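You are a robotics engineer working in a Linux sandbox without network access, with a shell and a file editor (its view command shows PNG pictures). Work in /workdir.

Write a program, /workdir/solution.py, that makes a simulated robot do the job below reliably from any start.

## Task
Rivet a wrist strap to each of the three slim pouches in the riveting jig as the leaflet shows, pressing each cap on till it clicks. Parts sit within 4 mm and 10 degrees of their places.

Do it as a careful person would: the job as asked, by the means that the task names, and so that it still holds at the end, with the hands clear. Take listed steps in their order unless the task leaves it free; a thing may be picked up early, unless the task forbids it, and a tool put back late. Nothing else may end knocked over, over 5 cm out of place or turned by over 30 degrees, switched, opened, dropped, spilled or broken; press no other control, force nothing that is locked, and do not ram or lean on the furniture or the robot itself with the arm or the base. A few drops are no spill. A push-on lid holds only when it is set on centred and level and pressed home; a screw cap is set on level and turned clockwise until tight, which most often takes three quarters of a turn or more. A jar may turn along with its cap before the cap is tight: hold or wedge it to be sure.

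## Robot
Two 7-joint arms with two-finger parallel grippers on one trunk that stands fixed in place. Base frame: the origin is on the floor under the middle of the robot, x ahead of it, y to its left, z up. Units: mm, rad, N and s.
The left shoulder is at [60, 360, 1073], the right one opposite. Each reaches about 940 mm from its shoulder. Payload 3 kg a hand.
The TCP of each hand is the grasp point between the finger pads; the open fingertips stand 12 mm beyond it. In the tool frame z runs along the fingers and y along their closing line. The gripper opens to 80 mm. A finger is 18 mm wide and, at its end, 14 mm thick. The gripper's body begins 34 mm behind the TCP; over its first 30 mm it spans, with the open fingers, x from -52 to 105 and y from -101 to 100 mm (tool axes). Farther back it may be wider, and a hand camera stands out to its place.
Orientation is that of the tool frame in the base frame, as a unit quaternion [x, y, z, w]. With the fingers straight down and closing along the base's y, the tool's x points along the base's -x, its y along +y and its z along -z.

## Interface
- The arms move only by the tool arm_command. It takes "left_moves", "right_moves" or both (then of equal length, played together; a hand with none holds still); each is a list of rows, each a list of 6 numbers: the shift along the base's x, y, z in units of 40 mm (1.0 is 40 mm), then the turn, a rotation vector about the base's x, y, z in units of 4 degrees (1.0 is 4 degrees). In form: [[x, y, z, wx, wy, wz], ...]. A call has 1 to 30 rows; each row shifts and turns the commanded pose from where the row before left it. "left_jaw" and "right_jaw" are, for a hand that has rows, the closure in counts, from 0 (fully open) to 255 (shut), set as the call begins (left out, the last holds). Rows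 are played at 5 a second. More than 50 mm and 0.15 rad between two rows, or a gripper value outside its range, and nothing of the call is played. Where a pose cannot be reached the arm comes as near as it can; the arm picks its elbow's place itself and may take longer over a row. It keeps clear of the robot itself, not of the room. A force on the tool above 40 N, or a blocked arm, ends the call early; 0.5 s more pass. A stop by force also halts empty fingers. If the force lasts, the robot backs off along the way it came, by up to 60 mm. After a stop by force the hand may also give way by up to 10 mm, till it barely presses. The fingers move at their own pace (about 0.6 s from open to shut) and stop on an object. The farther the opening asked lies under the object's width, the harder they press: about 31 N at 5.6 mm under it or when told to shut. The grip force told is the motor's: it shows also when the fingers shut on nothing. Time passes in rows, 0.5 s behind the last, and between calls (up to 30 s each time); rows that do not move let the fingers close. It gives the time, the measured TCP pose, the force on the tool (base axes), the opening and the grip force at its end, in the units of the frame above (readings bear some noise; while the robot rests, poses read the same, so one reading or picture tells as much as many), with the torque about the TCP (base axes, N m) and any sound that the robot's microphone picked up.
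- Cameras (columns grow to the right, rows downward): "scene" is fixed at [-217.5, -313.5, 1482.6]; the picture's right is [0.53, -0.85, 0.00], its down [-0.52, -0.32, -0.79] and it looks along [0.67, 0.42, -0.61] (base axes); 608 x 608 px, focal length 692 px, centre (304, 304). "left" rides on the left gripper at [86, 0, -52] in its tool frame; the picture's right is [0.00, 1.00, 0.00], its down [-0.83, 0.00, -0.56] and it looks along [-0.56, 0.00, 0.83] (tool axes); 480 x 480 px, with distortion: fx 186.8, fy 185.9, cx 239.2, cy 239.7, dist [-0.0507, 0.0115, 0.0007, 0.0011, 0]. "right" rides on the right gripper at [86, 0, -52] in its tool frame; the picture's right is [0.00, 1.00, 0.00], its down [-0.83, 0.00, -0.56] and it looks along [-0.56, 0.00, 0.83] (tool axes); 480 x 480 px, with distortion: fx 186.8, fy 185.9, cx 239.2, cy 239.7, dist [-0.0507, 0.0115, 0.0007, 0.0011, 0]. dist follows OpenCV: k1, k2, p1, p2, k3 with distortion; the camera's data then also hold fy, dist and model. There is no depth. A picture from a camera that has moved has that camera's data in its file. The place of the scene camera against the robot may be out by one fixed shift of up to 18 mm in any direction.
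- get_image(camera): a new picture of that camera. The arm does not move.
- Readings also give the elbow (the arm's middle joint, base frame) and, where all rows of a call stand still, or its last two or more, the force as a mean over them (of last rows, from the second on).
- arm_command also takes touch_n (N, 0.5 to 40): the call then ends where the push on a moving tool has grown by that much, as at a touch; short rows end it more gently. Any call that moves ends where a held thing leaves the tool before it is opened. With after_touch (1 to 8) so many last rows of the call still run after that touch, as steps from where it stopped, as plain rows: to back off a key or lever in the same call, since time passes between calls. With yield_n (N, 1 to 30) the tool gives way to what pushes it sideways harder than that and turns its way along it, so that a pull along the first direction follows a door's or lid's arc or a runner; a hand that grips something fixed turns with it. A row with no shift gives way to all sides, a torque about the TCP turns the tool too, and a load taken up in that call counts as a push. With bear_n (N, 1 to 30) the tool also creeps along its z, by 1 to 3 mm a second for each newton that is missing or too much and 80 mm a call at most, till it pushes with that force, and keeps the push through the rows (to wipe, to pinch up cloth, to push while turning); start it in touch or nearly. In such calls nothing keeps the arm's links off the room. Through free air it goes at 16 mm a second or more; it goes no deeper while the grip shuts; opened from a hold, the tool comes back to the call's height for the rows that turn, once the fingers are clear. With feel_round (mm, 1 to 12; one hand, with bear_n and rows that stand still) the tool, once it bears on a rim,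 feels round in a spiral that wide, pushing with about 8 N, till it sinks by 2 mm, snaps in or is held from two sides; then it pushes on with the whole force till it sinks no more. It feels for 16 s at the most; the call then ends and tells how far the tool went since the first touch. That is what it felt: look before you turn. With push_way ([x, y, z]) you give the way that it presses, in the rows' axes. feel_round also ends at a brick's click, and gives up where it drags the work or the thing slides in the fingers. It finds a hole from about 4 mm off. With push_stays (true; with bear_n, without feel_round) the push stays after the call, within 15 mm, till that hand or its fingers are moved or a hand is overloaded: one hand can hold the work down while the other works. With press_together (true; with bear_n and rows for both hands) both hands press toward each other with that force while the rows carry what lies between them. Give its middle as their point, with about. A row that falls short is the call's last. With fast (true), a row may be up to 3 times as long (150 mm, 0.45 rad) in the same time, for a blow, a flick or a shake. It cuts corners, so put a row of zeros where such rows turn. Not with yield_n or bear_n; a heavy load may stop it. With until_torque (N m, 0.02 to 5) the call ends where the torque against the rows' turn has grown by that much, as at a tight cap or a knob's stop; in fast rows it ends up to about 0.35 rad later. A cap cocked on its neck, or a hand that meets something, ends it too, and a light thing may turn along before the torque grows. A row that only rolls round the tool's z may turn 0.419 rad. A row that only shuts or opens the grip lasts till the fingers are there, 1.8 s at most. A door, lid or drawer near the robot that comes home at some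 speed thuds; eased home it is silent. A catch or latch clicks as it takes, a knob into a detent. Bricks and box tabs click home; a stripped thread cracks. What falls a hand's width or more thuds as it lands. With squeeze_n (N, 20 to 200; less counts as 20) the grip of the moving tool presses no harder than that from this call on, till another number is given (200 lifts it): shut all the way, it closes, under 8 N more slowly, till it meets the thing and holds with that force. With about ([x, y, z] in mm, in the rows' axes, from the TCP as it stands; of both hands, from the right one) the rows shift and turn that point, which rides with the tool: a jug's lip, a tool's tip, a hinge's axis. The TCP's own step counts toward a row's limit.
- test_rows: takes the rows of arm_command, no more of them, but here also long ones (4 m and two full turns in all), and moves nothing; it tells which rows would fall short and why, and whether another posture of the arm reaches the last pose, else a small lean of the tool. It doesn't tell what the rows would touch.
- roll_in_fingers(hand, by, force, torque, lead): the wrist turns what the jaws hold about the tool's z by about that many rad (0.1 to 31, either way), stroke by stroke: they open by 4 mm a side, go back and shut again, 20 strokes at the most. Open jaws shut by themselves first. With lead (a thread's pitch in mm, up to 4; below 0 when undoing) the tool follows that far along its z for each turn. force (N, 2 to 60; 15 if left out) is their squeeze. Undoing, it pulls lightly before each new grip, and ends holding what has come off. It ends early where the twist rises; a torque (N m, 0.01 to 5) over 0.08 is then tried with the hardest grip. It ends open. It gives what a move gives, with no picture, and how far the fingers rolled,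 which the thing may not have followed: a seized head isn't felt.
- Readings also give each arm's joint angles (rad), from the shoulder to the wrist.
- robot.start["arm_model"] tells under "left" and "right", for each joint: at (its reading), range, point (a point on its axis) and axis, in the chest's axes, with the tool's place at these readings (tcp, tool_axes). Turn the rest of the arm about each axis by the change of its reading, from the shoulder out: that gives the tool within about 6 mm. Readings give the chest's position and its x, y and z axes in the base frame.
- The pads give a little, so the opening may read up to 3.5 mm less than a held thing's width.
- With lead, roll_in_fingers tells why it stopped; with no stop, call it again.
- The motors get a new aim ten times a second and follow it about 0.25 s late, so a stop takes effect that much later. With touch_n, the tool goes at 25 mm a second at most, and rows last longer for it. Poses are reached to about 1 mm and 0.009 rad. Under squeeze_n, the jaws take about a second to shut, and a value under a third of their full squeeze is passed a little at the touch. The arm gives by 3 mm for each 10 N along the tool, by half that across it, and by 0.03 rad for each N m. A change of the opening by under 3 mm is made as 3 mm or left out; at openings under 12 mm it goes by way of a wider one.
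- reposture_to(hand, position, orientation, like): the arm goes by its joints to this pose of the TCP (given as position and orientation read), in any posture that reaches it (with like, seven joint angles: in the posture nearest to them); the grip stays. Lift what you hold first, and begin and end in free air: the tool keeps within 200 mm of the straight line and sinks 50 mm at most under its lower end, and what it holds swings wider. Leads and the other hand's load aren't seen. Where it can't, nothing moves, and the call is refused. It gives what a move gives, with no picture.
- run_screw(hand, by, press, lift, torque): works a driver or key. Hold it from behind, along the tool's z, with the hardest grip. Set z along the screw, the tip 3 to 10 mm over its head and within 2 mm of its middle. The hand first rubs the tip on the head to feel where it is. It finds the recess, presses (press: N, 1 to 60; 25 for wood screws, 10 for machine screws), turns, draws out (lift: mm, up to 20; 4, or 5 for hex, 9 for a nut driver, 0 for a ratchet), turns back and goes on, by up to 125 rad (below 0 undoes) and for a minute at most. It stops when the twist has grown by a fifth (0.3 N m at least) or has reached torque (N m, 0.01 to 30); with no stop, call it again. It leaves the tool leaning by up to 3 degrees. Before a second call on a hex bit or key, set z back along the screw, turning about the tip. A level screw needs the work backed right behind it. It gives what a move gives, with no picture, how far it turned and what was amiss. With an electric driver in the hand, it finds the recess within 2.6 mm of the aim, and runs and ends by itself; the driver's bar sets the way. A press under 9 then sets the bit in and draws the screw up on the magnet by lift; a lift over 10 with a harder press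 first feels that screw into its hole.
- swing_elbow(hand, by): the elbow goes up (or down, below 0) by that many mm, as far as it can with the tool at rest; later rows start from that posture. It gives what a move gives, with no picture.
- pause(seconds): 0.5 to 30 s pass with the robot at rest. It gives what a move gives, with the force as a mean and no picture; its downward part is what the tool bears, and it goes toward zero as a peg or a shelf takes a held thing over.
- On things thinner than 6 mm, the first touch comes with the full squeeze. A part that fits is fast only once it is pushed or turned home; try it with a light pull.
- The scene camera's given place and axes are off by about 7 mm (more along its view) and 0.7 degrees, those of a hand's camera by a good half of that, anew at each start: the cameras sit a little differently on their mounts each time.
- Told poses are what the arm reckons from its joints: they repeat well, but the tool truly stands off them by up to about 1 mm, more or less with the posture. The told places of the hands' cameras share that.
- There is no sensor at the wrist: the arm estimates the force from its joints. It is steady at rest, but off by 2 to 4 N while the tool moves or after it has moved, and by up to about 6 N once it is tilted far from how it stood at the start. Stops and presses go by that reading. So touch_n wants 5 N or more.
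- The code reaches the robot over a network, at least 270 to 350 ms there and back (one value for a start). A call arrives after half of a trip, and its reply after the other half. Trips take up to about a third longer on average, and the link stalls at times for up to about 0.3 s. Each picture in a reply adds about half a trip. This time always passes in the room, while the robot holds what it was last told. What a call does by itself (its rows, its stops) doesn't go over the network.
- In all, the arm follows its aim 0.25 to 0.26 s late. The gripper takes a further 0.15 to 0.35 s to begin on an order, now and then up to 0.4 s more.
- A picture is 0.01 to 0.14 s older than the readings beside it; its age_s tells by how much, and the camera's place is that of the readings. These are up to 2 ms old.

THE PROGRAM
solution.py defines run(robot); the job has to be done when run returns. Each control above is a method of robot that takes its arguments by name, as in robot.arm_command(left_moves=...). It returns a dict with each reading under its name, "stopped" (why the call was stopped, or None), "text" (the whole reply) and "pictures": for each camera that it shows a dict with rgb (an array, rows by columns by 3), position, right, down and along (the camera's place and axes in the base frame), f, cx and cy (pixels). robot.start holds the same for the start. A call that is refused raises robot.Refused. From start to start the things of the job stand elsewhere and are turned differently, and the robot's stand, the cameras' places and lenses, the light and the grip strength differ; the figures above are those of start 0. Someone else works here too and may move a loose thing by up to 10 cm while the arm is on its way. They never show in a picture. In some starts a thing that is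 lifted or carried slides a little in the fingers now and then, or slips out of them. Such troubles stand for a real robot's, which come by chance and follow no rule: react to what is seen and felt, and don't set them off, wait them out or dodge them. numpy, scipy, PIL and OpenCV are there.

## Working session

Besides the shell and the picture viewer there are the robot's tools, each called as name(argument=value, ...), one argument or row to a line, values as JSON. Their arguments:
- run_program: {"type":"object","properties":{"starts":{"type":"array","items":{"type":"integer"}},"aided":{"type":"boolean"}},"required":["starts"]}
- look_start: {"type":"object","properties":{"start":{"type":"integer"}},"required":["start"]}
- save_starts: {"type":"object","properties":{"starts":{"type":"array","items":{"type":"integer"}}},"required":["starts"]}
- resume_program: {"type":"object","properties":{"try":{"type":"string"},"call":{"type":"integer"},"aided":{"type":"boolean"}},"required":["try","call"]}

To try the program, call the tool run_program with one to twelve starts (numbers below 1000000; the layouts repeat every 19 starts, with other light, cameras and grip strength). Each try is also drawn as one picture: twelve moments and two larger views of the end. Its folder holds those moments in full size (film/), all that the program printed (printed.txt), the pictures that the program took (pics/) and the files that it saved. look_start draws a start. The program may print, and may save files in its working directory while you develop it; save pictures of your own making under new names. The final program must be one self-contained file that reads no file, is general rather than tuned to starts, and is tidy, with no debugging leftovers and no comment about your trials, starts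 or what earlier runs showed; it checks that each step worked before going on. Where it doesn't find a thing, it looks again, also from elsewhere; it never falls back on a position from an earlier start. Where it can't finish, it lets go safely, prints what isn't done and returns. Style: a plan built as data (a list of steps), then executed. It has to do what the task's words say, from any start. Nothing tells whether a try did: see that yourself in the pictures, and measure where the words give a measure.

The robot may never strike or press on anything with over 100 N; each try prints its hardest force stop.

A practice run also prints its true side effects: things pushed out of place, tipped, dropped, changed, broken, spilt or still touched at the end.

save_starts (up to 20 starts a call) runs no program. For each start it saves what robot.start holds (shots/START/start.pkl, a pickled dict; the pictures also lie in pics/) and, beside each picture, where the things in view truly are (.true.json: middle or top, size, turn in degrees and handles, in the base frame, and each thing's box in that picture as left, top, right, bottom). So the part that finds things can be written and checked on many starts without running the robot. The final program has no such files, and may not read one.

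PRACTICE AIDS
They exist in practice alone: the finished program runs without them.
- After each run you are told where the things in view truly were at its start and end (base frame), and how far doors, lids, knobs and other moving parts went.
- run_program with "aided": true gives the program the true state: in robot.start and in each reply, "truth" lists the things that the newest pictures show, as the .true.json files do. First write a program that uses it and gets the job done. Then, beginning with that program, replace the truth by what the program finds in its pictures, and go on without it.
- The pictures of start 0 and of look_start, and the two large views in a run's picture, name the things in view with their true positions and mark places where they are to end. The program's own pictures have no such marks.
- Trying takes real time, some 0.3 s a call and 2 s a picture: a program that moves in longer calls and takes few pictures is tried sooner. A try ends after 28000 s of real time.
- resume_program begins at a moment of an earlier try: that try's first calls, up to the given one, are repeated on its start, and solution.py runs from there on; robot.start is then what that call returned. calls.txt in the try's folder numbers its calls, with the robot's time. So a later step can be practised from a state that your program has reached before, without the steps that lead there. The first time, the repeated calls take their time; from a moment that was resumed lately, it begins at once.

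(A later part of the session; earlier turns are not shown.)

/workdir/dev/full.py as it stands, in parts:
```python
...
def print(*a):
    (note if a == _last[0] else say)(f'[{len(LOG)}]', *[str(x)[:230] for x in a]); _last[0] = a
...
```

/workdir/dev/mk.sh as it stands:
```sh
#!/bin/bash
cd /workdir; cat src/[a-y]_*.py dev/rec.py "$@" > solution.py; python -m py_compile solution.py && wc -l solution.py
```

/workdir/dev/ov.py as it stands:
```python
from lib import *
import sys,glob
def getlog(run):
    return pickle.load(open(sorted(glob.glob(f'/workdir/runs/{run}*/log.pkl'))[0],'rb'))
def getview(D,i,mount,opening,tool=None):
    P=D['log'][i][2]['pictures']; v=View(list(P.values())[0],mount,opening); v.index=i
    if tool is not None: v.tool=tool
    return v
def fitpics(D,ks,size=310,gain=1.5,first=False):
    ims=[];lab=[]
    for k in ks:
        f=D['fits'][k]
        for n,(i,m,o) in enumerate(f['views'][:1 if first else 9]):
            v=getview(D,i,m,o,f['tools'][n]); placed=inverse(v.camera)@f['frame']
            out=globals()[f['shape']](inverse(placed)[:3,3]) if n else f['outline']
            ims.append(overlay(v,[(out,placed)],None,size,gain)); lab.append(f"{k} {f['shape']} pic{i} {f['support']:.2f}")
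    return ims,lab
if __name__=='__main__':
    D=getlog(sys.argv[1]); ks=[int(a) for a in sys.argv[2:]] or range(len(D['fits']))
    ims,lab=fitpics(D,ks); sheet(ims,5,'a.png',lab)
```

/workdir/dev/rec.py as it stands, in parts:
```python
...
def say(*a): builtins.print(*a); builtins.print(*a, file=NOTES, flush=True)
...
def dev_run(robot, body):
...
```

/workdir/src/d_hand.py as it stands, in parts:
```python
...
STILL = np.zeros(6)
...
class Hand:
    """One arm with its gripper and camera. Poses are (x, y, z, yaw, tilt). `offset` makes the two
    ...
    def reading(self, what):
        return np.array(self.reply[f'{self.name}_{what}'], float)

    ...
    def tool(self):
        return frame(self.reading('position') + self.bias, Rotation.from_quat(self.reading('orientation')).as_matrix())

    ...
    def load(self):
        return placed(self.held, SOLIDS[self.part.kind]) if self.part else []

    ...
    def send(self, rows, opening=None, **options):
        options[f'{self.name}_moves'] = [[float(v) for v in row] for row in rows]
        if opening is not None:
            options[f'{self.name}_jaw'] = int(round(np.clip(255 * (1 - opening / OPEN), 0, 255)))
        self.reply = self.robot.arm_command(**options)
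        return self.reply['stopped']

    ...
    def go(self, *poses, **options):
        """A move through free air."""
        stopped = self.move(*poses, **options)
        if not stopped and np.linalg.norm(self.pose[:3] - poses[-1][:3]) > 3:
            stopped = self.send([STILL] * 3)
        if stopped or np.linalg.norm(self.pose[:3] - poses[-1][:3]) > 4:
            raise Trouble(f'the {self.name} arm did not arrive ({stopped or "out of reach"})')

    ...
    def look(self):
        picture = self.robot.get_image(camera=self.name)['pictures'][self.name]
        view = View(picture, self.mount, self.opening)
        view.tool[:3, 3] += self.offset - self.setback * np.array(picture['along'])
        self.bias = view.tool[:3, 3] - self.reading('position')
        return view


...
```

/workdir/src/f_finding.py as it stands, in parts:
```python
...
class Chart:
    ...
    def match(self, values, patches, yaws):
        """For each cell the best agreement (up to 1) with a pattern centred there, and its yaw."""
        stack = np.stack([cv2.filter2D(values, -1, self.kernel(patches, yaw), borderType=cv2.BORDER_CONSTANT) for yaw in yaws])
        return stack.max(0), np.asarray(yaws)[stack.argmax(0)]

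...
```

View /workdir/tmp/a.png

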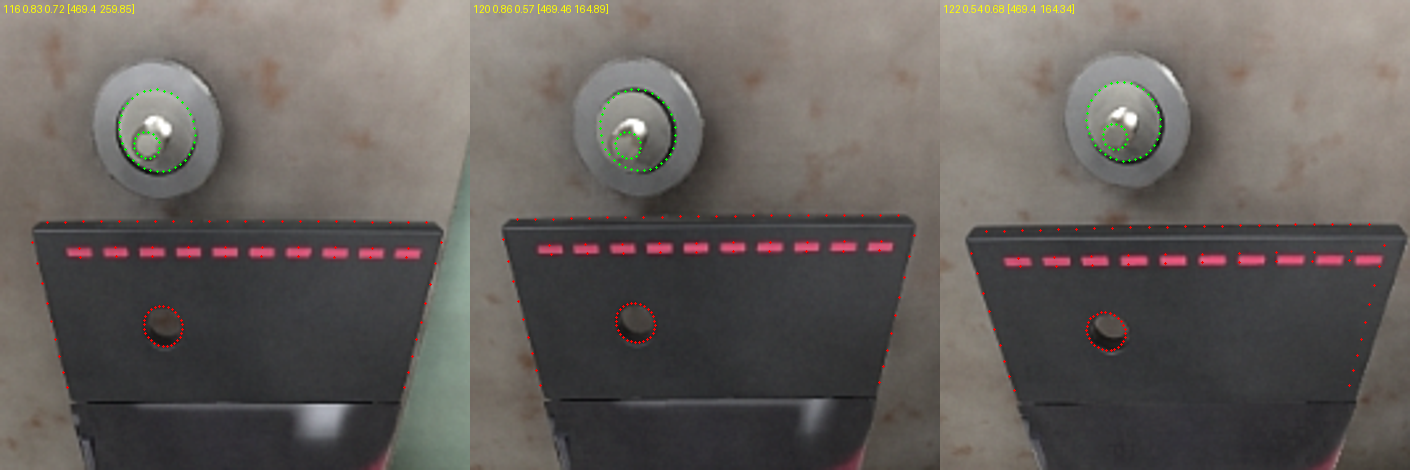

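```bash
cd /workdir/dev && cat > t40.py <<'E'
from ov import *
rows=[]
for d in sorted(glob.glob('/workdir/runs/023_*')):
    D=pickle.load(open(d+'/log.pkl','rb')); log=[e for e in D['log'] if e[0] in('start','arm_command')]; del D
    for k in range(2,len(log)):
        n,kw,r=log[k]; h='right' if 'right_moves' in kw else 'left'
        pk=log[k-1][1]
        if h+'_moves' not in pk: continue
        cmd=np.sum(kw[h+'_moves'],0)[:3]*40; got=np.array(r[h+'_position'])-log[k-1][2][h+'_position']
        pcmd=np.sum(pk[h+'_moves'],0)[:3]*40; pgot=np.array(log[k-1][2][h+'_position'])-log[k-2][2][h+'_position']
        rows.append(dict(run=d[-2:],h=h,cmd=cmd,got=got,pcmd=pcmd,pgot=pgot,touch=kw.get('touch_n'),stop=bool(r['stopped']),pstop=bool(log[k-1][2]['stopped']),w=r[h+'_gripper_width'],n=len(kw[h+'_moves']),jaw=h+'_jaw' in kw))
pickle.dump(rows,open('/workdir/tmp/moves.pkl','wb'))
E
python t40.py; cat > t41.py <<'E'
import pickle,numpy as np
np.set_printoptions(precision=2,suppress=True,linewidth=200)
R=pickle.load(open('/workdir/tmp/moves.pkl','rb'))
def show(name,S):
    e=np.array([r['got']-r['cmd'] for r in S])[:,:2]; c=np.array([r['cmd'] for r in S])[:,:2]
    print(name,len(S),'err mean',e.mean(0),'sd',e.std(0),'cmd sd',c.std(0),'slope',[round(np.polyfit(c[:,i],e[:,i],1)[0],2) if c[:,i].std()>0 else 0 for i in (0,1)], 'got sd',(e+c).std(0))
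show('still',[r for r in R if np.abs(r['cmd']).max()==0 and not r['pstop']])
for lo,hi,n in((40,50,'pouch'),(18,23,'tab'),(10.5,13,'cap')):
    show('peck '+n,[r for r in R if r['touch']==5 and lo<r['w']<hi and r['cmd'][2]<-4])
    show('pre  '+n,[r for r in R if r['touch'] is None and lo<r['w']<hi and np.abs(r['cmd'][:2]).max()<4 and -6<r['cmd'][2]<2 and np.abs(r['cmd']).max()>0 and not r['pstop']])
show('free descent',[r for r in R if r['touch']==8 and not r['stop'] and r['cmd'][2]<-10 and np.abs(r['cmd'][:2]).max()<3])
E
python t41.py
```

```text
still 236 err mean [-0.07 -0.03] sd [0.41 0.35] cmd sd [0. 0.] slope [0, 0] got sd [0.41 0.35]
peck pouch 133 err mean [ 0.28 -0.05] sd [0.4  0.44] cmd sd [0.41 0.44] slope [np.float64(-0.35), np.float64(-0.43)] got sd [0.46 0.47]
pre  pouch 131 err mean [-0.02 -0.06] sd [0.4  0.39] cmd sd [1.14 1.09] slope [np.float64(-0.01), np.float64(0.0)] got sd [1.19 1.16]
peck tab 42 err mean [0.19 0.15] sd [0.42 0.49] cmd sd [0.33 0.4 ] slope [np.float64(-0.14), np.float64(-0.35)] got sd [0.51 0.53]
pre  tab 43 err mean [ 0.15 -0.01] sd [0.35 0.4 ] cmd sd [0.44 0.6 ] slope [np.float64(0.37), np.float64(0.16)] got sd [0.67 0.8 ]
peck cap 203 err mean [0.37 0.05] sd [0.36 0.41] cmd sd [0.37 0.35] slope [np.float64(-0.07), np.float64(-0.05)] got sd [0.5  0.53]
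pre  cap 204 err mean [-0.02 -0.02] sd [0.38 0.36] cmd sd [1.27 1.24] slope [np.float64(0.01), np.float64(0.02)] got sd [1.33 1.31]
free descent 155 err mean [0.08 0.08] sd [0.54 0.51] cmd sd [0.85 0.85] slope [np.float64(0.18), np.float64(0.26)] got sd [1.13 1.17]
```

```bash
cd /workdir && cat > dev/e33.py <<'E'
def body(r):
    r.verbose=False
    rng=np.random.default_rng(1)
    h=Hand(r,'right'); h.go((470,-60,830,0,0))
    cmd=np.zeros(3); rows=[]
    def shot(tag):
        rd=h.reading('position'); v=h.look(); rows.append((tag,cmd.copy(),rd,v.tool[:3,3].copy()))
    shot('first')
    for k in range(4): h.send([STILL]); shot('still')
    for k in range(12):
        d=np.r_[rng.normal(0,1,2),-4 if k%2 else 4]; cmd+=d; h.send([np.r_[d/120,0,0,0]]*3); shot('move')
    for k in range(6):
        d=np.r_[rng.normal(0,8,2),-9 if k%2 else 9]; cmd+=d; h.send([np.r_[d/160,0,0,0]]*4); shot('big')
    for k in range(6):
        d=np.r_[rng.normal(0,1,2),-6 if k%2 else 6]; cmd+=d; h.send([np.r_[d/200,0,0,0]]*5,touch_n=8); shot('touch')
    base=rows[0][3]
    for tag,c,rd,cam in rows: say(tag,'cam-cmd',cam-base-c,'read-cmd',rd-base-c)
def run(robot): dev_run(robot, body)
E
dev/mk.sh dev/e33.py
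```

```text
1710 solution.py
```

run_program(
  starts=[74],
  aided=true,
)

```text
start 74: the program ran to its end; ended at 59 s after 58 calls; force stops 0; side effects: none; picture: runs/024_start74/film.png
truly, at the start (base frame, mm): rivet post middle [565.0, -39.0, 744.0], turned 52.0 degrees; slim pouch middle [474.0, 385.0, 751.0], turned -14.0 degrees; short strap tab middle [484.0, -90.0, 763.0], turned -180.0 degrees; rivet post middle [546.0, -17.0, 747.0], turned -124.0 degrees; slim pouch middle [499.0, 487.0, 751.0], turned -179.0 degrees; short strap tab middle [484.0, -140.0, 763.0], turned -180.0 degrees; rivet post middle [557.0, -272.0, 747.0], turned -51.0 degrees; slim pouch middle [570.0, 621.0, 751.0], turned 174.0 degrees; short strap tab middle [484.0, -190.0, 763.0], turned -180.0 degrees; rivet cap middle [602.0, -90.0, 763.0], turned -90.0 degrees; rivet cap middle [602.0, -140.0, 763.0], turned -90.0 degrees; rivet cap middle [602.0, -190.0, 763.0], turned -90.0 degrees; strap leaflet middle [684.0, 165.0, 888.0], turned -90.0 degrees; riveting jig middle [515.0, 165.0, 754.0], turned -90.0 degrees; rivet board middle [540.0, -140.0, 751.0], turned -90.0 degrees; short wrist strap middle [394.0, -190.0, 751.0]
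truly, at the end (base frame, mm): rivet post middle [565.0, -39.0, 744.0], turned 52.0 degrees; slim pouch middle [474.0, 385.0, 751.0], turned -14.0 degrees; short strap tab middle [484.0, -90.0, 763.0], turned -180.0 degrees; rivet post middle [546.0, -17.0, 747.0], turned -124.0 degrees; slim pouch middle [499.0, 487.0, 751.0], turned -179.0 degrees; short strap tab middle [484.0, -140.0, 763.0], turned -180.0 degrees; rivet post middle [557.0, -272.0, 747.0], turned -51.0 degrees; slim pouch middle [570.0, 621.0, 751.0], turned 174.0 degrees; short strap tab middle [484.0, -190.0, 763.0], turned -180.0 degrees; rivet cap middle [602.0, -90.0, 763.0], turned -90.0 degrees; rivet cap middle [602.0, -140.0, 763.0], turned -90.0 degrees; rivet cap middle [602.0, -190.0, 763.0], turned -90.0 degrees; short wrist strap middle [394.0, -90.0, 751.0]; short wrist strap middle [394.0, -140.0, 751.0]; rivet board middle [540.0, -140.0, 751.0], turned -90.0 degrees; short wrist strap middle [394.0, -190.0, 751.0]
first cam-cmd [0. 0. 0.] read-cmd [ 0.66 -0.63  0.29]
still cam-cmd [ 0.09 -0.1   0.09] read-cmd [ 0.66 -1.03  0.59]
still cam-cmd [ 0.09 -0.1   0.09] read-cmd [ 0.66 -1.03  0.49]
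still cam-cmd [-0.01 -0.1   0.09] read-cmd [ 0.66 -1.03  0.49]
still cam-cmd [-0.01 -0.1   0.09] read-cmd [ 0.66 -1.03  0.49]
move cam-cmd [ 0.36 -0.08  0.02] read-cmd [ 0.81 -0.85  0.19]
move cam-cmd [-0.38  0.29  0.09] read-cmd [-0.22 -0.55  0.69]
move cam-cmd [-0.39 -0.46 -0.52] read-cmd [-0.13 -1.19 -0.11]
move cam-cmd [-0.14 -0.32  0.31] read-cmd [ 0.51 -1.07  0.79]
move cam-cmd [-0.3  -0.54 -0.49] read-cmd [ 0.25 -1.37 -0.11]
move cam-cmd [-0.45 -0.15 -0.42] read-cmd [ 0.02 -1.11 -0.01]
move cam-cmd [-0.2  -0.41  0.4 ] read-cmd [ 0.26 -1.35  0.49]
move cam-cmd [-0.13 -0.71  0.29] read-cmd [ 0.54 -1.55  0.59]
move cam-cmd [ 0.04 -0.44 -0.3 ] read-cmd [ 0.4  -1.36  0.19]
move cam-cmd [0.21 0.12 0.19] read-cmd [ 0.28 -0.8   0.49]
move cam-cmd [-0.39 -0.52 -0.11] read-cmd [-0.13 -1.42  0.29]
move cam-cmd [-1.4  -0.8  -0.03] read-cmd [-0.52 -1.63  0.29]
big cam-cmd [-0.19 -0.29 -0.2 ] read-cmd [ 0.07 -1.32 -0.01]
big cam-cmd [-0.5  -0.4   0.29] read-cmd [ 0.06 -1.14  0.59]
big cam-cmd [-0.81 -0.86 -0.32] read-cmd [-0.34 -1.78  0.19]
big cam-cmd [-0.25 -0.72 -0.52] read-cmd [ 0.11 -1.48  0.39]
big cam-cmd [-0.52 -0.18 -0.  ] read-cmd [-0.27 -1.13  0.49]
big cam-cmd [-0.51 -0.29  0.58] read-cmd [-0.34 -1.03  0.79]
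touch cam-cmd [-0.9   0.06 -0.02] read-cmd [-0.53 -1.18  0.49]
touch cam-cmd [-1.55 -0.64  0.2 ] read-cmd [-0.99 -1.19  0.49]
touch cam-cmd [-0.51 -0.27  0.52] read-cmd [ 0.03 -0.91  0.79]
touch cam-cmd [-0.75 -0.13  0.01] read-cmd [ 0.01 -1.26  0.29]
touch cam-cmd [-0.66 -0.2  -0.11] read-cmd [-0.2  -1.16  0.49]
touch cam-cmd [-0.8   0.07  0.48] read-cmd [-0.33 -0.85  0.89]
```

```bash
cd /workdir/dev && cat > t42.py <<'E'
import glob,re,sys,numpy as np
from scipy.optimize import minimize
np.set_printoptions(precision=2,suppress=True,linewidth=200)
SN={'pouch':3.3,'tab':2.5,'cap':1.8}
rounds={k:[] for k in SN}
for d in sorted(sum((glob.glob(f'/workdir/runs/{p}*') for p in sys.argv[1:]),[])):
    cur=None;last=None
    for l in open(d+'/notes.txt'):
        if l.startswith('  fit') or l.startswith('=='): cur=None
        if l.startswith('  #') and "'touch_n': 5" in l: last=None
        m=re.match(r'height (\w+) (\S+) off \[\s*(\S+)\s+(\S+)\s*\] (\w+)',l)
        if m and m[1] in SN:
            if cur is None: cur=[]; rounds[m[1]].append((d[-2:],m[5],cur))
            e=(float(m[2]),float(m[3]),float(m[4]))
            if last is None: cur.append(e)
            else: cur[-1]=e
            last=e
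rng=np.random.default_rng(0); Z=rng.normal(size=(3000,2))
for k,R in rounds.items():
    print(k,' '.join(f"{n}{h[0]}{next((i+1 for i,e in enumerate(c) if e[0]<SN[k]),'X')}" for n,h,c in R))
    ok=np.array([next(e for e in c if e[0]<SN[k]) for n,h,c in R if any(e[0]<SN[k] for e in c)])
    print('   success height',np.percentile(ok[:,0],[0,10,50,90,100]),'off mean',ok[:,1:].mean(0),'sd',ok[:,1:].std(0),' fail heights',np.percentile([e[0] for n,h,c in R for e in c if e[0]>=SN[k]],[0,10,50,90,100]))
    def nll(x):
        H=x[:2]+Z*np.abs(x[2:4]); t=0
        for n,h,c in R:
            p=np.ones(len(H))
            for e in c:
                s=1/(1+np.exp((np.hypot(*(H-e[1:]).T)-x[4])/0.15))*0.97+0.01
                if e[0]<SN[k]: p*=s; break
                p*=1-s
            t-=np.log(p.mean()+1e-4)
        return t
    print('   bias,sd,radius',minimize(nll,[0,0,.4,.4,.6],method='Nelder-Mead',options=dict(maxfev=500,initial_simplex=np.array([0,0,.4,.4,.6])+np.vstack([np.zeros(5),0.3*np.eye(5)]))).x)
E
python t42.py 022 023
```

```text
pouch 40l1 40l1 40l1 42l1 42l1 42l3 45l1 45l1 45l2 53l1 53l1 58l1 58l1 58l1 62l3 62l2 62l3 63l1 66l1 66l3 66l3 67l1 67l1 67l1 68l1 68l1 70l1 70l1 70l3 71l1 71l8 71l1 72l1 72l2 72l1 73l1 73l1 73l1 74lX 74l1 74lX 74l8 74l1 74lX 74lX 74l1 75l3 75lX 75l1 75l3 75l1
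   success height [-0.9  -0.55 -0.05  1.5   2.4 ] off mean [ 0.18 -0.41] sd [0.45 0.45]  fail heights [ 3.7  5.7 10.  11.8 14.1]
   bias,sd,radius [ 0.21 -1.36 -0.    1.18  1.81]
tab 40l1 40r1 40r1 42r1 42r1 42r1 45r1 45r1 45r1 53l1 53r1 58l1 58l1 58r1 62r1 62r1 62r1 63l1 66l1 66l4 66r1 67l1 67r1 67r1 68r1 68r1 70r1 70r1 70r1 71r1 71r1 71r1 72l1 72r1 72r1 73l1 73l1 73r1 74l4 74r4 74r1 75l1 75l1 75l1
   success height [-0.8  -0.4   0.    0.67  1.4 ] off mean [0.15 0.22] sd [0.32 0.53]  fail heights [7.9  7.98 8.2  8.42 8.5 ]
   bias,sd,radius [0.71 2.19 0.01 1.42 4.35]
cap 40r4 40r6 40r2 42r4 42r4 42r1 45r1 45r1 45r1 53l1 53r1 58lX 58l6 58lX 58l9 58r1 62r1 62r1 62r2 63l1 66lX 66l4 66l3 66r1 67l9 67r6 67r1 68r1 68r4 70r9 70r1 70r1 71r6 71r1 71r6 72l1 72r6 72r4 73l9 73l1 73r1 74l9 74rX 74rX 74rX 74r1 74r1 75lX 75l6 75lX 75l9 75l1
   success height [-1.1  -0.77 -0.05  0.47  1.6 ] off mean [0.86 0.37] sd [0.53 0.45]  fail heights [1.9 2.2 2.6 3.2 3.5]
   bias,sd,radius [ 1.9   0.55  0.97 -0.42  1.35]
```

```bash
cd /workdir && wc -l src/*.py && cat dev/mk.sh && cat dev/full.py && cat dev/ed.py && cat src/h_job.py
```

```text
   93 src/a_geometry.py
  260 src/b_vision.py
  136 src/c_shapes.py
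  162 src/d_hand.py
  222 src/e_room.py
  193 src/f_finding.py
  130 src/g_grips.py
  401 src/h_job.py
   47 src/y_plan.py
 1644 total
#!/bin/bash
cd /workdir; cat src/[a-y]_*.py dev/rec.py "$@" > solution.py; python -m py_compile solution.py && wc -l solution.py
_run = run
_attempt = attempt
def attempt(job, robot, step):
    note('==', step.title, f'(call {len(LOG)})')
    if job.room: ROOMS.append(dict(call=len(LOG), jig=job.room.jig, board=job.room.board, parts=[(p.kind, p.frame, p.state) for p in job.room.parts], hands=[(h.pose, h.mount, h.offset, h.bias) for h in job.hands]))
    return _attempt(job, robot, step)
_last = [None]
def print(*a):
    (note if a == _last[0] else say)(f'[{len(LOG)}]', *[str(x)[:230] for x in a]); _last[0] = a
def body(r):
    t0 = time.time()
    try:
        _run(r)
    finally:
        say('calls', len(LOG), 'pictures', sum(e[0] == 'get_image' for e in LOG), 'sim', LOG[-1][2].get('time_s'), 'real', round(time.time() - t0))
def run(robot): dev_run(robot, body)
def sub(path, a, b):
    path='/workdir/src/'+path
    s=open(path).read(); assert s.count(a)==1, (path,a,s.count(a)); open(path,'w').write(s.replace(a,b))
def between(path, a, b, new):
    path='/workdir/src/'+path
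    s=open(path).read(); i=s.index(a); j=s.index(b,i+1) if b else len(s); open(path,'w').write(s[:i]+new+s[j:])


# ---------------------------------------------------------------- the work

PARKED = (330.0, 560.0, 1000.0)
OVERVIEWS = ((380, 165), (380, 400), (380, -80))
CALIBRATION_VIEWS = (((-85, 0, 200), 0, 0), ((-60, 30, 120), -30, 15), ((-110, -30, 110), 30, 0))
LEFT_VIEWS = ((-110, 260, 280), (-110, 460, 280))
RIGHT_VIEWS = ((-190, -60, 170), (-180, -240, 170), (-180, -410, 170), (0, -410, 170), (0, -260, 170))
SURE, LIKELY = 0.5, 0.4
PROBES = [turn(0, 0, 137.5 * k) @ (0.5 * math.sqrt(k), 0, 0) for k in range(10)]


def parked(hand):
    return np.array([PARKED[0], PARKED[1] * hand.side, PARKED[2], 0, 0])


class Job:
    """The steps of the plan and what they share. `done` holds the results of the steps so far."""

    def __init__(self, robot):
        self.left, self.right = self.hands = Hand(robot, 'left'), Hand(robot, 'right')
        self.active, self.room = None, None
        self.done, self.lost = {}, []

    # ------------------------------------------------------------ moving

    def park(self, hand):
        goal = parked(hand)
        if self.room:
            self.follow(hand, self.room.route(hand, goal, hand.opening, hand.load, hand.part))
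        else:
            x, y, z, yaw, tilt = hand.pose
            hand.go((min(x, 380), y, max(z, PARKED[2]), yaw, tilt), goal)
        self.active = None

    def follow(self, hand, way, opening=None):
        """Go along a way; slowly, and minding any touch, where it runs close to the leaflet or the wall."""
        for goal in way:
            poses = np.linspace(hand.pose, goal, 2 + int(apart(hand.pose, goal) / 20))
            gaps = self.room.gaps(hand, poses, hand.opening, hand.load, only_tall=True)
            for tight, run in itertools.groupby(zip(np.minimum(gaps[:-1], gaps[1:]) < 16, poses[1:]), lambda piece: piece[0]):
                options = {'step': 5, 'touch_n': 10} if tight else {'step': 20 if hand.part else 45}
                hand.go(list(run)[-1][1], opening=opening, **options)

    def travel(self, hand, goal, opening=None):
        if self.active not in (None, hand):
            self.park(self.active)
        self.active = hand
        self.follow(hand, self.room.route(hand, goal, max(hand.opening, opening or 0), hand.load, hand.part), opening)

    def hands_for(self, place):
        """Both hands, the handier one first."""
        return sorted(self.hands, key=lambda hand: apart(hand.shoulder, place) - 120 * (hand is self.active))

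    def anvil(self, station):
        return self.room.jig @ level(ANVIL_X, ANVIL_YS[station], ANVIL_TOP)

    def able(self, station):
        """The hands that can work at a station."""
        return [hand for hand in self.hands if reach_margin(hand, np.r_[apply(self.anvil(station), (70, 0, 0)), 0, 0]) > 25]

    # ------------------------------------------------------------ looking

    def find_jig(self):
        for hand in self.hands:
            self.park(hand)
        for x, y in OVERVIEWS:
            self.left.go((x, y, PARKED[2], 0, 0))
            view = self.left.look()
            view.mount = NOMINAL_MOUNT @ nudge(locate_fingers(view).x)
            for found in spot_jig(view):
                self.room, self.active = Room(found.frame), self.left
                return
        raise Trouble('the jig is not in sight')

    def calibrate_camera(self, name):
        """The left hand also fixes the jig's place; the right one is then made to agree with it."""
        hand, views = getattr(self, name), []
        for (x, y, z), yaw, tilt in CALIBRATION_VIEWS:
            place = apply(self.room.jig, (x, y * hand.side - 70 * (hand is self.right), z))
            self.travel(hand, camera_pose(place, yaw * hand.side, tilt), OPEN)
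            views.append(hand.look())
        found = calibrate(hand, views, views, self.room.jig)
        note('calibrated', name, found.frame[:3, 3], found.support)
        if found.support < 0.45:
            raise Trouble(f'the {name} camera does not make out the jig')
        if hand is self.left:
            self.room.jig = found.frame
        else:
            shift = self.room.jig[:3, 3] - found.frame[:3, 3]
            hand.offset, hand.bias = hand.offset + shift, hand.bias + shift

    def look_over(self, places):
        """Pictures from above these places, or from as near to them as a hand gets."""
        views = []
        for place in places:
            for back, hand in itertools.product((0, 40, 80, 120, 160), self.hands_for(place)):
                pose = camera_pose(place - (back, 0, 0), 0)
                if self.room.allows(hand, pose, OPEN, tall=25):
                    self.travel(hand, pose, OPEN)
                    views.append(hand.look())
                    break
        return views

    def look_closely(self, place, height, count):
        """Up to so many pictures of a place, each from another side."""
        for hand in self.hands_for(place):
            poses, rays = [], []
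            for back, yaw in itertools.product((15, 70, 110, 150), (0, 45, -45, 90, -90, 20, -20)):
                ray = turn(0, 0, yaw) @ (-back, 0, height)
                pose = camera_pose(place + ray, yaw)
                if len(poses) < count and all(unit(ray) @ other < 0.9 for other in rays) \
                        and not behind_leaflet(place + ray, place, self.room.jig) and self.room.allows(hand, pose, 30, low=8):
                    poses.append(pose)
                    rays.append(unit(ray))
            if poses:
                break
        views = []
        for pose in poses:
            self.travel(hand, pose, 30)
            views.append(hand.look())
        return views

    def examine(self, name, guess, views=(), least=SURE):
        """The frame of a part whose mark is near a guess, or None if there is none. Where the given
        pictures leave a doubt, closer ones are taken."""
        kind = KINDS[name]
        views = best_views(views, guess[:3, 3], 3)
        if len(views) > 1 and name == 'post':
            found = kind.settle(views, guess)
            if found.support > 0.6 and lean_of(found.frame) < 1:
                return found.frame
        views = self.look_closely(guess[:3, 3], kind.height, kind.views)
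        found = kind.settle(views, guess) if views else Found(guess, 0)
        note('examined', name, guess[:3, 3], '->', found.frame[:3, 3], round(yaw_of(found.frame)), round(lean_of(found.frame)), found.support)
        return found.frame if found.support >= least else None

    def missing(self, name):
        return len(ANVIL_YS) - sum(part.kind == name for part in self.room.parts)

    def gather(self, name, views):
        """Examine what looks like a part of this kind in the pictures, till none is missing."""
        for guess in KINDS[name].spot(views, self.room)[:self.missing(name) + 4]:
            known = [footprint(part)[:3, 3] for part in self.room.parts if part.kind == name]
            if self.missing(name) and all(apart(mark, guess.frame[:3, 3]) > 12 for mark in known):
                place = self.examine(name, guess.frame, views)
                if place is not None:
                    self.room.parts.append(Part(name, place))

    def find_pouches(self):
        self.gather('pouch', self.look_over(apply(self.room.jig, LEFT_VIEWS)))

    def find_small_parts(self):
        room = self.room
        views = self.look_over(apply(room.jig, RIGHT_VIEWS))
        for guess in spot_board(views, room.jig)[:room.board is None]:
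            room.board = locate(views, board_shape, guess.frame, (3, 3, FIXED, FIXED, FIXED, 2), 0, (5, 4, 3, 2, 1.5)).frame
            for y in BOARD_ROWS:
                room.parts += [Part('tab', room.board @ level(TAB_X, y, TAB_Z)), Part('cap', room.board @ level(CAP_X, y, CAP_Z))]
        if room.board is None:
            raise Trouble('the board is not in sight')
        self.gather('post', views)

    def search(self, name, last=None):
        """Look for a part that is missing: round where it last was, then all over the table."""
        height = 260 if name == 'pouch' else 170
        shifts = () if last is None else ((-110, 60), (-110, -60), (-10, -60), (-10, 60))
        nearby = [np.r_[last[:2] + shift, self.room.table + height] for shift in shifts]
        everywhere = apply(self.room.jig, [(x, y, height) for y in span(560, -400, -160) for x in (-180, 0)])
        for places in (nearby, everywhere):
            if self.missing(name) and len(places):
                self.gather(name, self.look_over(places))

    def lose(self, part):
        self.room.parts.remove(part)
        self.lost.append(part)

    def find_again(self, part, least=SURE):
        """Take a closer look at where a part should be. Tells whether it is there."""
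        place = self.examine(part.kind, footprint(part), least=least)
        if place is None:
            self.lose(part)
        else:
            part.frame = place
        return place is not None

    # ------------------------------------------------------------ handling

    def pick(self, part, hand, grip):
        """Look at the part once more from above the grip, then take it and lift it."""
        room, kind, before = self.room, KINDS[part.kind], part.frame
        hover = room.way_out(hand, grip.pose, grip.opening, (), part)[-1]
        self.travel(hand, hover, grip.opening)
        upright = lean_of(part.frame) < 10
        found = locate([hand.look()], kind.shape, part.frame, kind.spread if upright else (0.7, 0.7, 0.7, FIXED, FIXED, FIXED), 4 * upright)
        if found.support >= LIKELY:
            part.frame = found.frame
        elif self.find_again(part) and apart(part.position, before[:3, 3]) < 3 and part.frame[:3, 2] @ before[:3, 2] > 0.97:
            part.frame = frame(part.position, before[:3, :3]) if part.kind in ('post', 'cap') else part.frame
            self.travel(hand, hover, grip.opening)
        else:
            raise Trouble(f'a {part.kind} was no longer where it had been')
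        change = part.frame @ inverse(before)
        pose = np.r_[apply(change, grip.pose[:3])[:2], grip.pose[2], grip.pose[3] + yaw_of(change), grip.pose[4]]
        way = room.way_out(hand, pose, grip.opening, (), part)
        part.spent.append((hand, pose))
        if not way:
            raise Trouble(f'no room round the {part.kind}')
        hand.move(*way[::-1], step=5, touch_n=8)
        if np.linalg.norm(hand.pose[:3] - pose[:3]) > 2.5:
            raise Trouble(f'the fingers met something beside the {part.kind}')
        hand.set_jaws(0, 4)
        if abs(hand.opening - grip.width) > 2 + 0.06 * grip.width and not (grip.grade and 2 < hand.opening < 14):
            hand.set_jaws(grip.opening)
            self.follow(hand, way[1:])
            self.find_again(part)
            raise Trouble(f'the fingers did not get the {part.kind}')
        hand.take(part, grip, kind.centre)
        part.spent.pop()
        self.follow(hand, (room.way_out(hand, hand.pose, hand.opening, hand.load, part) or way)[1:])

    def release(self, hand, place, rise=25):
        """Open the fingers and draw them up from the part, which should now lie at this place."""
        part = hand.give_up()
        part.frame = place
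        hand.set_jaws(hand.grip.opening + 2)
        hand.go(raised(hand.pose, rise), step=8)
        return part

    def set_down(self, hand, able):
        """Put what the hand holds on a free spot and see how it came to lie."""
        pose, rest = choose_rest(self.room, hand, self.hands_for(hand.pose), able)
        self.travel(hand, raised(pose, 25))
        hand.move(raised(pose, -6), step=1.5, touch_n=6)
        self.find_again(self.release(hand, rest))

    def fetch(self, name, station):
        """Get a part of this kind into a hand, gripped as the jig needs it."""
        able = self.able(station)
        for _ in range(6):
            self.recover()
            if not self.loose(name, station):
                self.search(name)
            for limit, part in itertools.product((5, 15, math.inf), self.loose(name, station)):
                choice = choose_grip(self.room, part, self.hands_for(part.position), able, limit, part.spent)
                if choice:
                    break
            else:
                raise Trouble(f'no {name} can be got at')
            hand, grip = choice
            note('grip', name, part.position, hand.name, grip)
            self.pick(part, hand, grip)
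            if grip.grade == 0:
                return hand
            self.set_down(hand, able)
        raise Trouble(f'no good grip on a {name}')

    def loose(self, name, station):
        """The parts of a kind that are still to be fitted, the nearest first."""
        parts = [part for part in self.room.parts if part.kind == name and part.state == 'loose']
        return sorted(parts, key=lambda part: apart(part.position, self.anvil(station)[:3, 3]))

    def recover(self):
        """Clear up after trouble: put down what is still in the fingers and look for what is gone."""
        for hand in self.hands:
            if hand.dropped:
                self.lose(hand.give_up())
            elif hand.part:
                self.set_down(hand, self.hands)
            if hand.twisted:
                self.travel(hand, parked(hand))
                hand.untwist()
        while self.lost:
            part = self.lost.pop()
            self.search(part.kind, footprint(part)[:3, 3])

    # ------------------------------------------------------------ assembling

    def over(self, hand, place):
        """The pose that brings the held part's origin to a place, square to the jig."""
        twist = wrap(yaw_of(hand.tool @ hand.held) - hand.pose[3]) if hand.part.kind in ('pouch', 'tab') else 0
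        return pose_at(place, hand.held[:3, 3], yaw_of(self.room.jig) - twist)

    def remeasure(self, hand, view, shape, spread, least):
        """Find in a picture how the part sits in the fingers."""
        found = locate([view], shape, view.tool @ hand.held, spread, 3)
        if found.support < least:
            raise Trouble(f'the {hand.part.kind} does not sit in the fingers as it should')
        hand.held = inverse(view.tool) @ found.frame

    def height_over(self, hand, place):
        height = apply(hand.tool, hand.held[:3, 3])[2] - place[2]
        note('height', hand.part.kind, round(height, 1), 'off', apply(hand.tool, hand.held[:3, 3])[:2] - place[:2], hand.name)
        return height

    def thread(self, hand, seat, tip, snug):
        """Lower the held part over a stem, whose tip it would meet at this height over its seat. Where
        it lands on the tip, try again close by. Tells whether it came down to within `snug` of the seat."""
        hand.go(self.over(hand, seat + (0, 0, tip + 8)), step=8)
        for probe in PROBES:
            hand.go(self.over(hand, seat + probe + (0, 0, tip + 3)), step=2)
            hand.move(self.over(hand, seat + probe - (0, 0, 3)), step=1.2, touch_n=5)
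            if snug <= self.height_over(hand, seat) < tip - 5:
                hand.move(raised(hand.pose, -tip / 2), step=1, touch_n=7)
            if self.height_over(hand, seat) < snug:
                return True
            hand.go(raised(hand.pose, tip + 3 - self.height_over(hand, seat)), step=5)
        hand.go(raised(hand.pose, 8), step=5)
        return False

    def leave(self, hand, place, least, tolerance, rise=25):
        """Let go of the held part and make sure that it lies in its place."""
        def in_place(found):
            return apart(found[:3, 3], place[:3, 3]) < tolerance and lean_of(found) < 8 and (
                part.kind in ('post', 'cap') or abs(yaw_of(inverse(place) @ found)) < 6)

        part = self.release(hand, place, rise)
        found = locate([hand.look()], KINDS[part.kind].shape, place, KINDS[part.kind].spread)
        if not (found.support >= least and in_place(found.frame) or self.find_again(part, least) and in_place(part.frame)):
            raise Trouble(f'the {part.kind} does not lie in its place')
        part.state = 'fitted'
        return part

    def set_post(self, station):
        hand, anvil = self.fetch('post', station), self.anvil(station)
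        for _ in range(3):
            self.travel(hand, self.over(hand, anvil[:3, 3] + (0, 0, 20)))
            view = hand.look()
            cup = locate([view], anvil_shape, anvil, FLAT, 3).frame[:3, 3]
            self.remeasure(hand, view, head_shape, FLAT, 0.3)
            hand.go(self.over(hand, cup + (0, 0, 1.5)), step=5)
            hand.send([STILL] * 3, bear_n=8, feel_round=3)
            if self.height_over(hand, cup) < -1.5:
                return self.leave(hand, level(*cup[:2], self.room.table + CUP_FLOOR), 0.35, 1.5)
            hand.go(raised(hand.pose, 10), step=5)
        raise Trouble('the post does not go into its anvil')

    def lay_pouch(self, station):
        hand, post = self.fetch('pouch', station), self.done['post', station]
        seat = np.r_[post.position[:2], self.room.table + PLATE[2]]
        for _ in range(3):
            self.travel(hand, self.over(hand, seat + (17, 0, 29)))
            view = hand.look()
            seat[:2] = locate([view], post_shape, post.frame, FLAT).frame[:2, 3]
            self.remeasure(hand, view, lambda eye: gripped_flap_shape(eye, view.opening), (2, 1, 0.7, FIXED, 1, 1.5), 0.3)
            if self.thread(hand, seat + (0.3, 0.5, 0), 12.5, 2):
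                return self.leave(hand, level(*seat, yaw_of(self.room.jig)), 0.35, 2.5, 30)
        raise Trouble('the pouch does not go over its post')

    def find_stem(self, view, station, low):
        """Where the stem of a station's post is, from what shows of it above this height."""
        def bare_stem_shape(eye):
            return stem_shape(eye, low - CUP_FLOOR)
        return locate([view], bare_stem_shape, self.done['post', station].frame, (0.6, 0.6, FIXED, FIXED, FIXED, FIXED), 0, (2.5, 1.5, 1.5))

    def lay_tab(self, station):
        hand, height = self.fetch('tab', station), PLATE[2] + FLAP_TOP
        seat = np.r_[self.done['post', station].position[:2], self.room.table + height]
        self.travel(hand, self.over(hand, seat + (0, -20, 40)))
        for _ in range(3):
            hand.go(self.over(hand, seat + (0, -20, 22)), step=10)
            view = hand.look()
            seat[:2] = self.find_stem(view, station, height).frame[:2, 3]
            self.remeasure(hand, view, tab_shape, (1, 1, FIXED, FIXED, FIXED, 2), 0.25)
            if self.thread(hand, seat, 9.5, 2.5):
                return self.leave(hand, level(*seat, yaw_of(self.room.jig)), 0.2, 2.5)
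        raise Trouble('the tab does not go over its post')

    def set_cap(self, station):
        hand, height = self.fetch('cap', station), PLATE[2] + FLAP_TOP + TAB_THICK
        seat = np.r_[self.done['post', station].position[:2], self.room.table + CAP_RESTING]
        for _ in range(3):
            self.travel(hand, self.over(hand, seat + (4, 0, 18)))
            view = hand.look()
            seat[:2] = self.find_stem(view, station, height).frame[:2, 3]
            self.remeasure(hand, view, cap_shape, (1, 1, FIXED, FIXED, FIXED, FIXED), 0.5)
            if self.thread(hand, seat, 3.8, 1.8):
                return self.leave(hand, level(*seat), 0.6, 2.0, 16)
        raise Trouble('the cap does not go onto its post')

    def press_cap(self, station):
        cap = self.done['cap', station]
        hand = [hand for hand in self.hands_for(cap.position) if hand in self.able(station)][0]
        top = pose_at(cap.position + (0, 0, CAP_PROFILE[-1][1]), (0, 0, FINGERTIP), yaw_of(self.room.jig))
        self.travel(hand, raised(top, 7), 0)
        hand.set_jaws(0)
        hand.move(raised(top, -4), step=1, touch_n=5)
        note('press touch', hand.pose[2] - self.room.table)
        clicked, pushed = False, 0.0
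        while not clicked and pushed < 24 and hand.reading('force')[2] < 32:
            hand.send([(0, 0, -1.5 / 40, 0, 0, 0), STILL])
            clicked, pushed = 'snap' in str(hand.reply.get('heard')), pushed + 1.5
        note('pressed', clicked, pushed, hand.reading('force'))
        hand.send([(0, 0, (pushed + 16) / 160, 0, 0, 0)] * 4)
        if not clicked:
            raise Trouble('the cap did not click')

    def clear_hands(self):
        if self.active:
            self.park(self.active)
```

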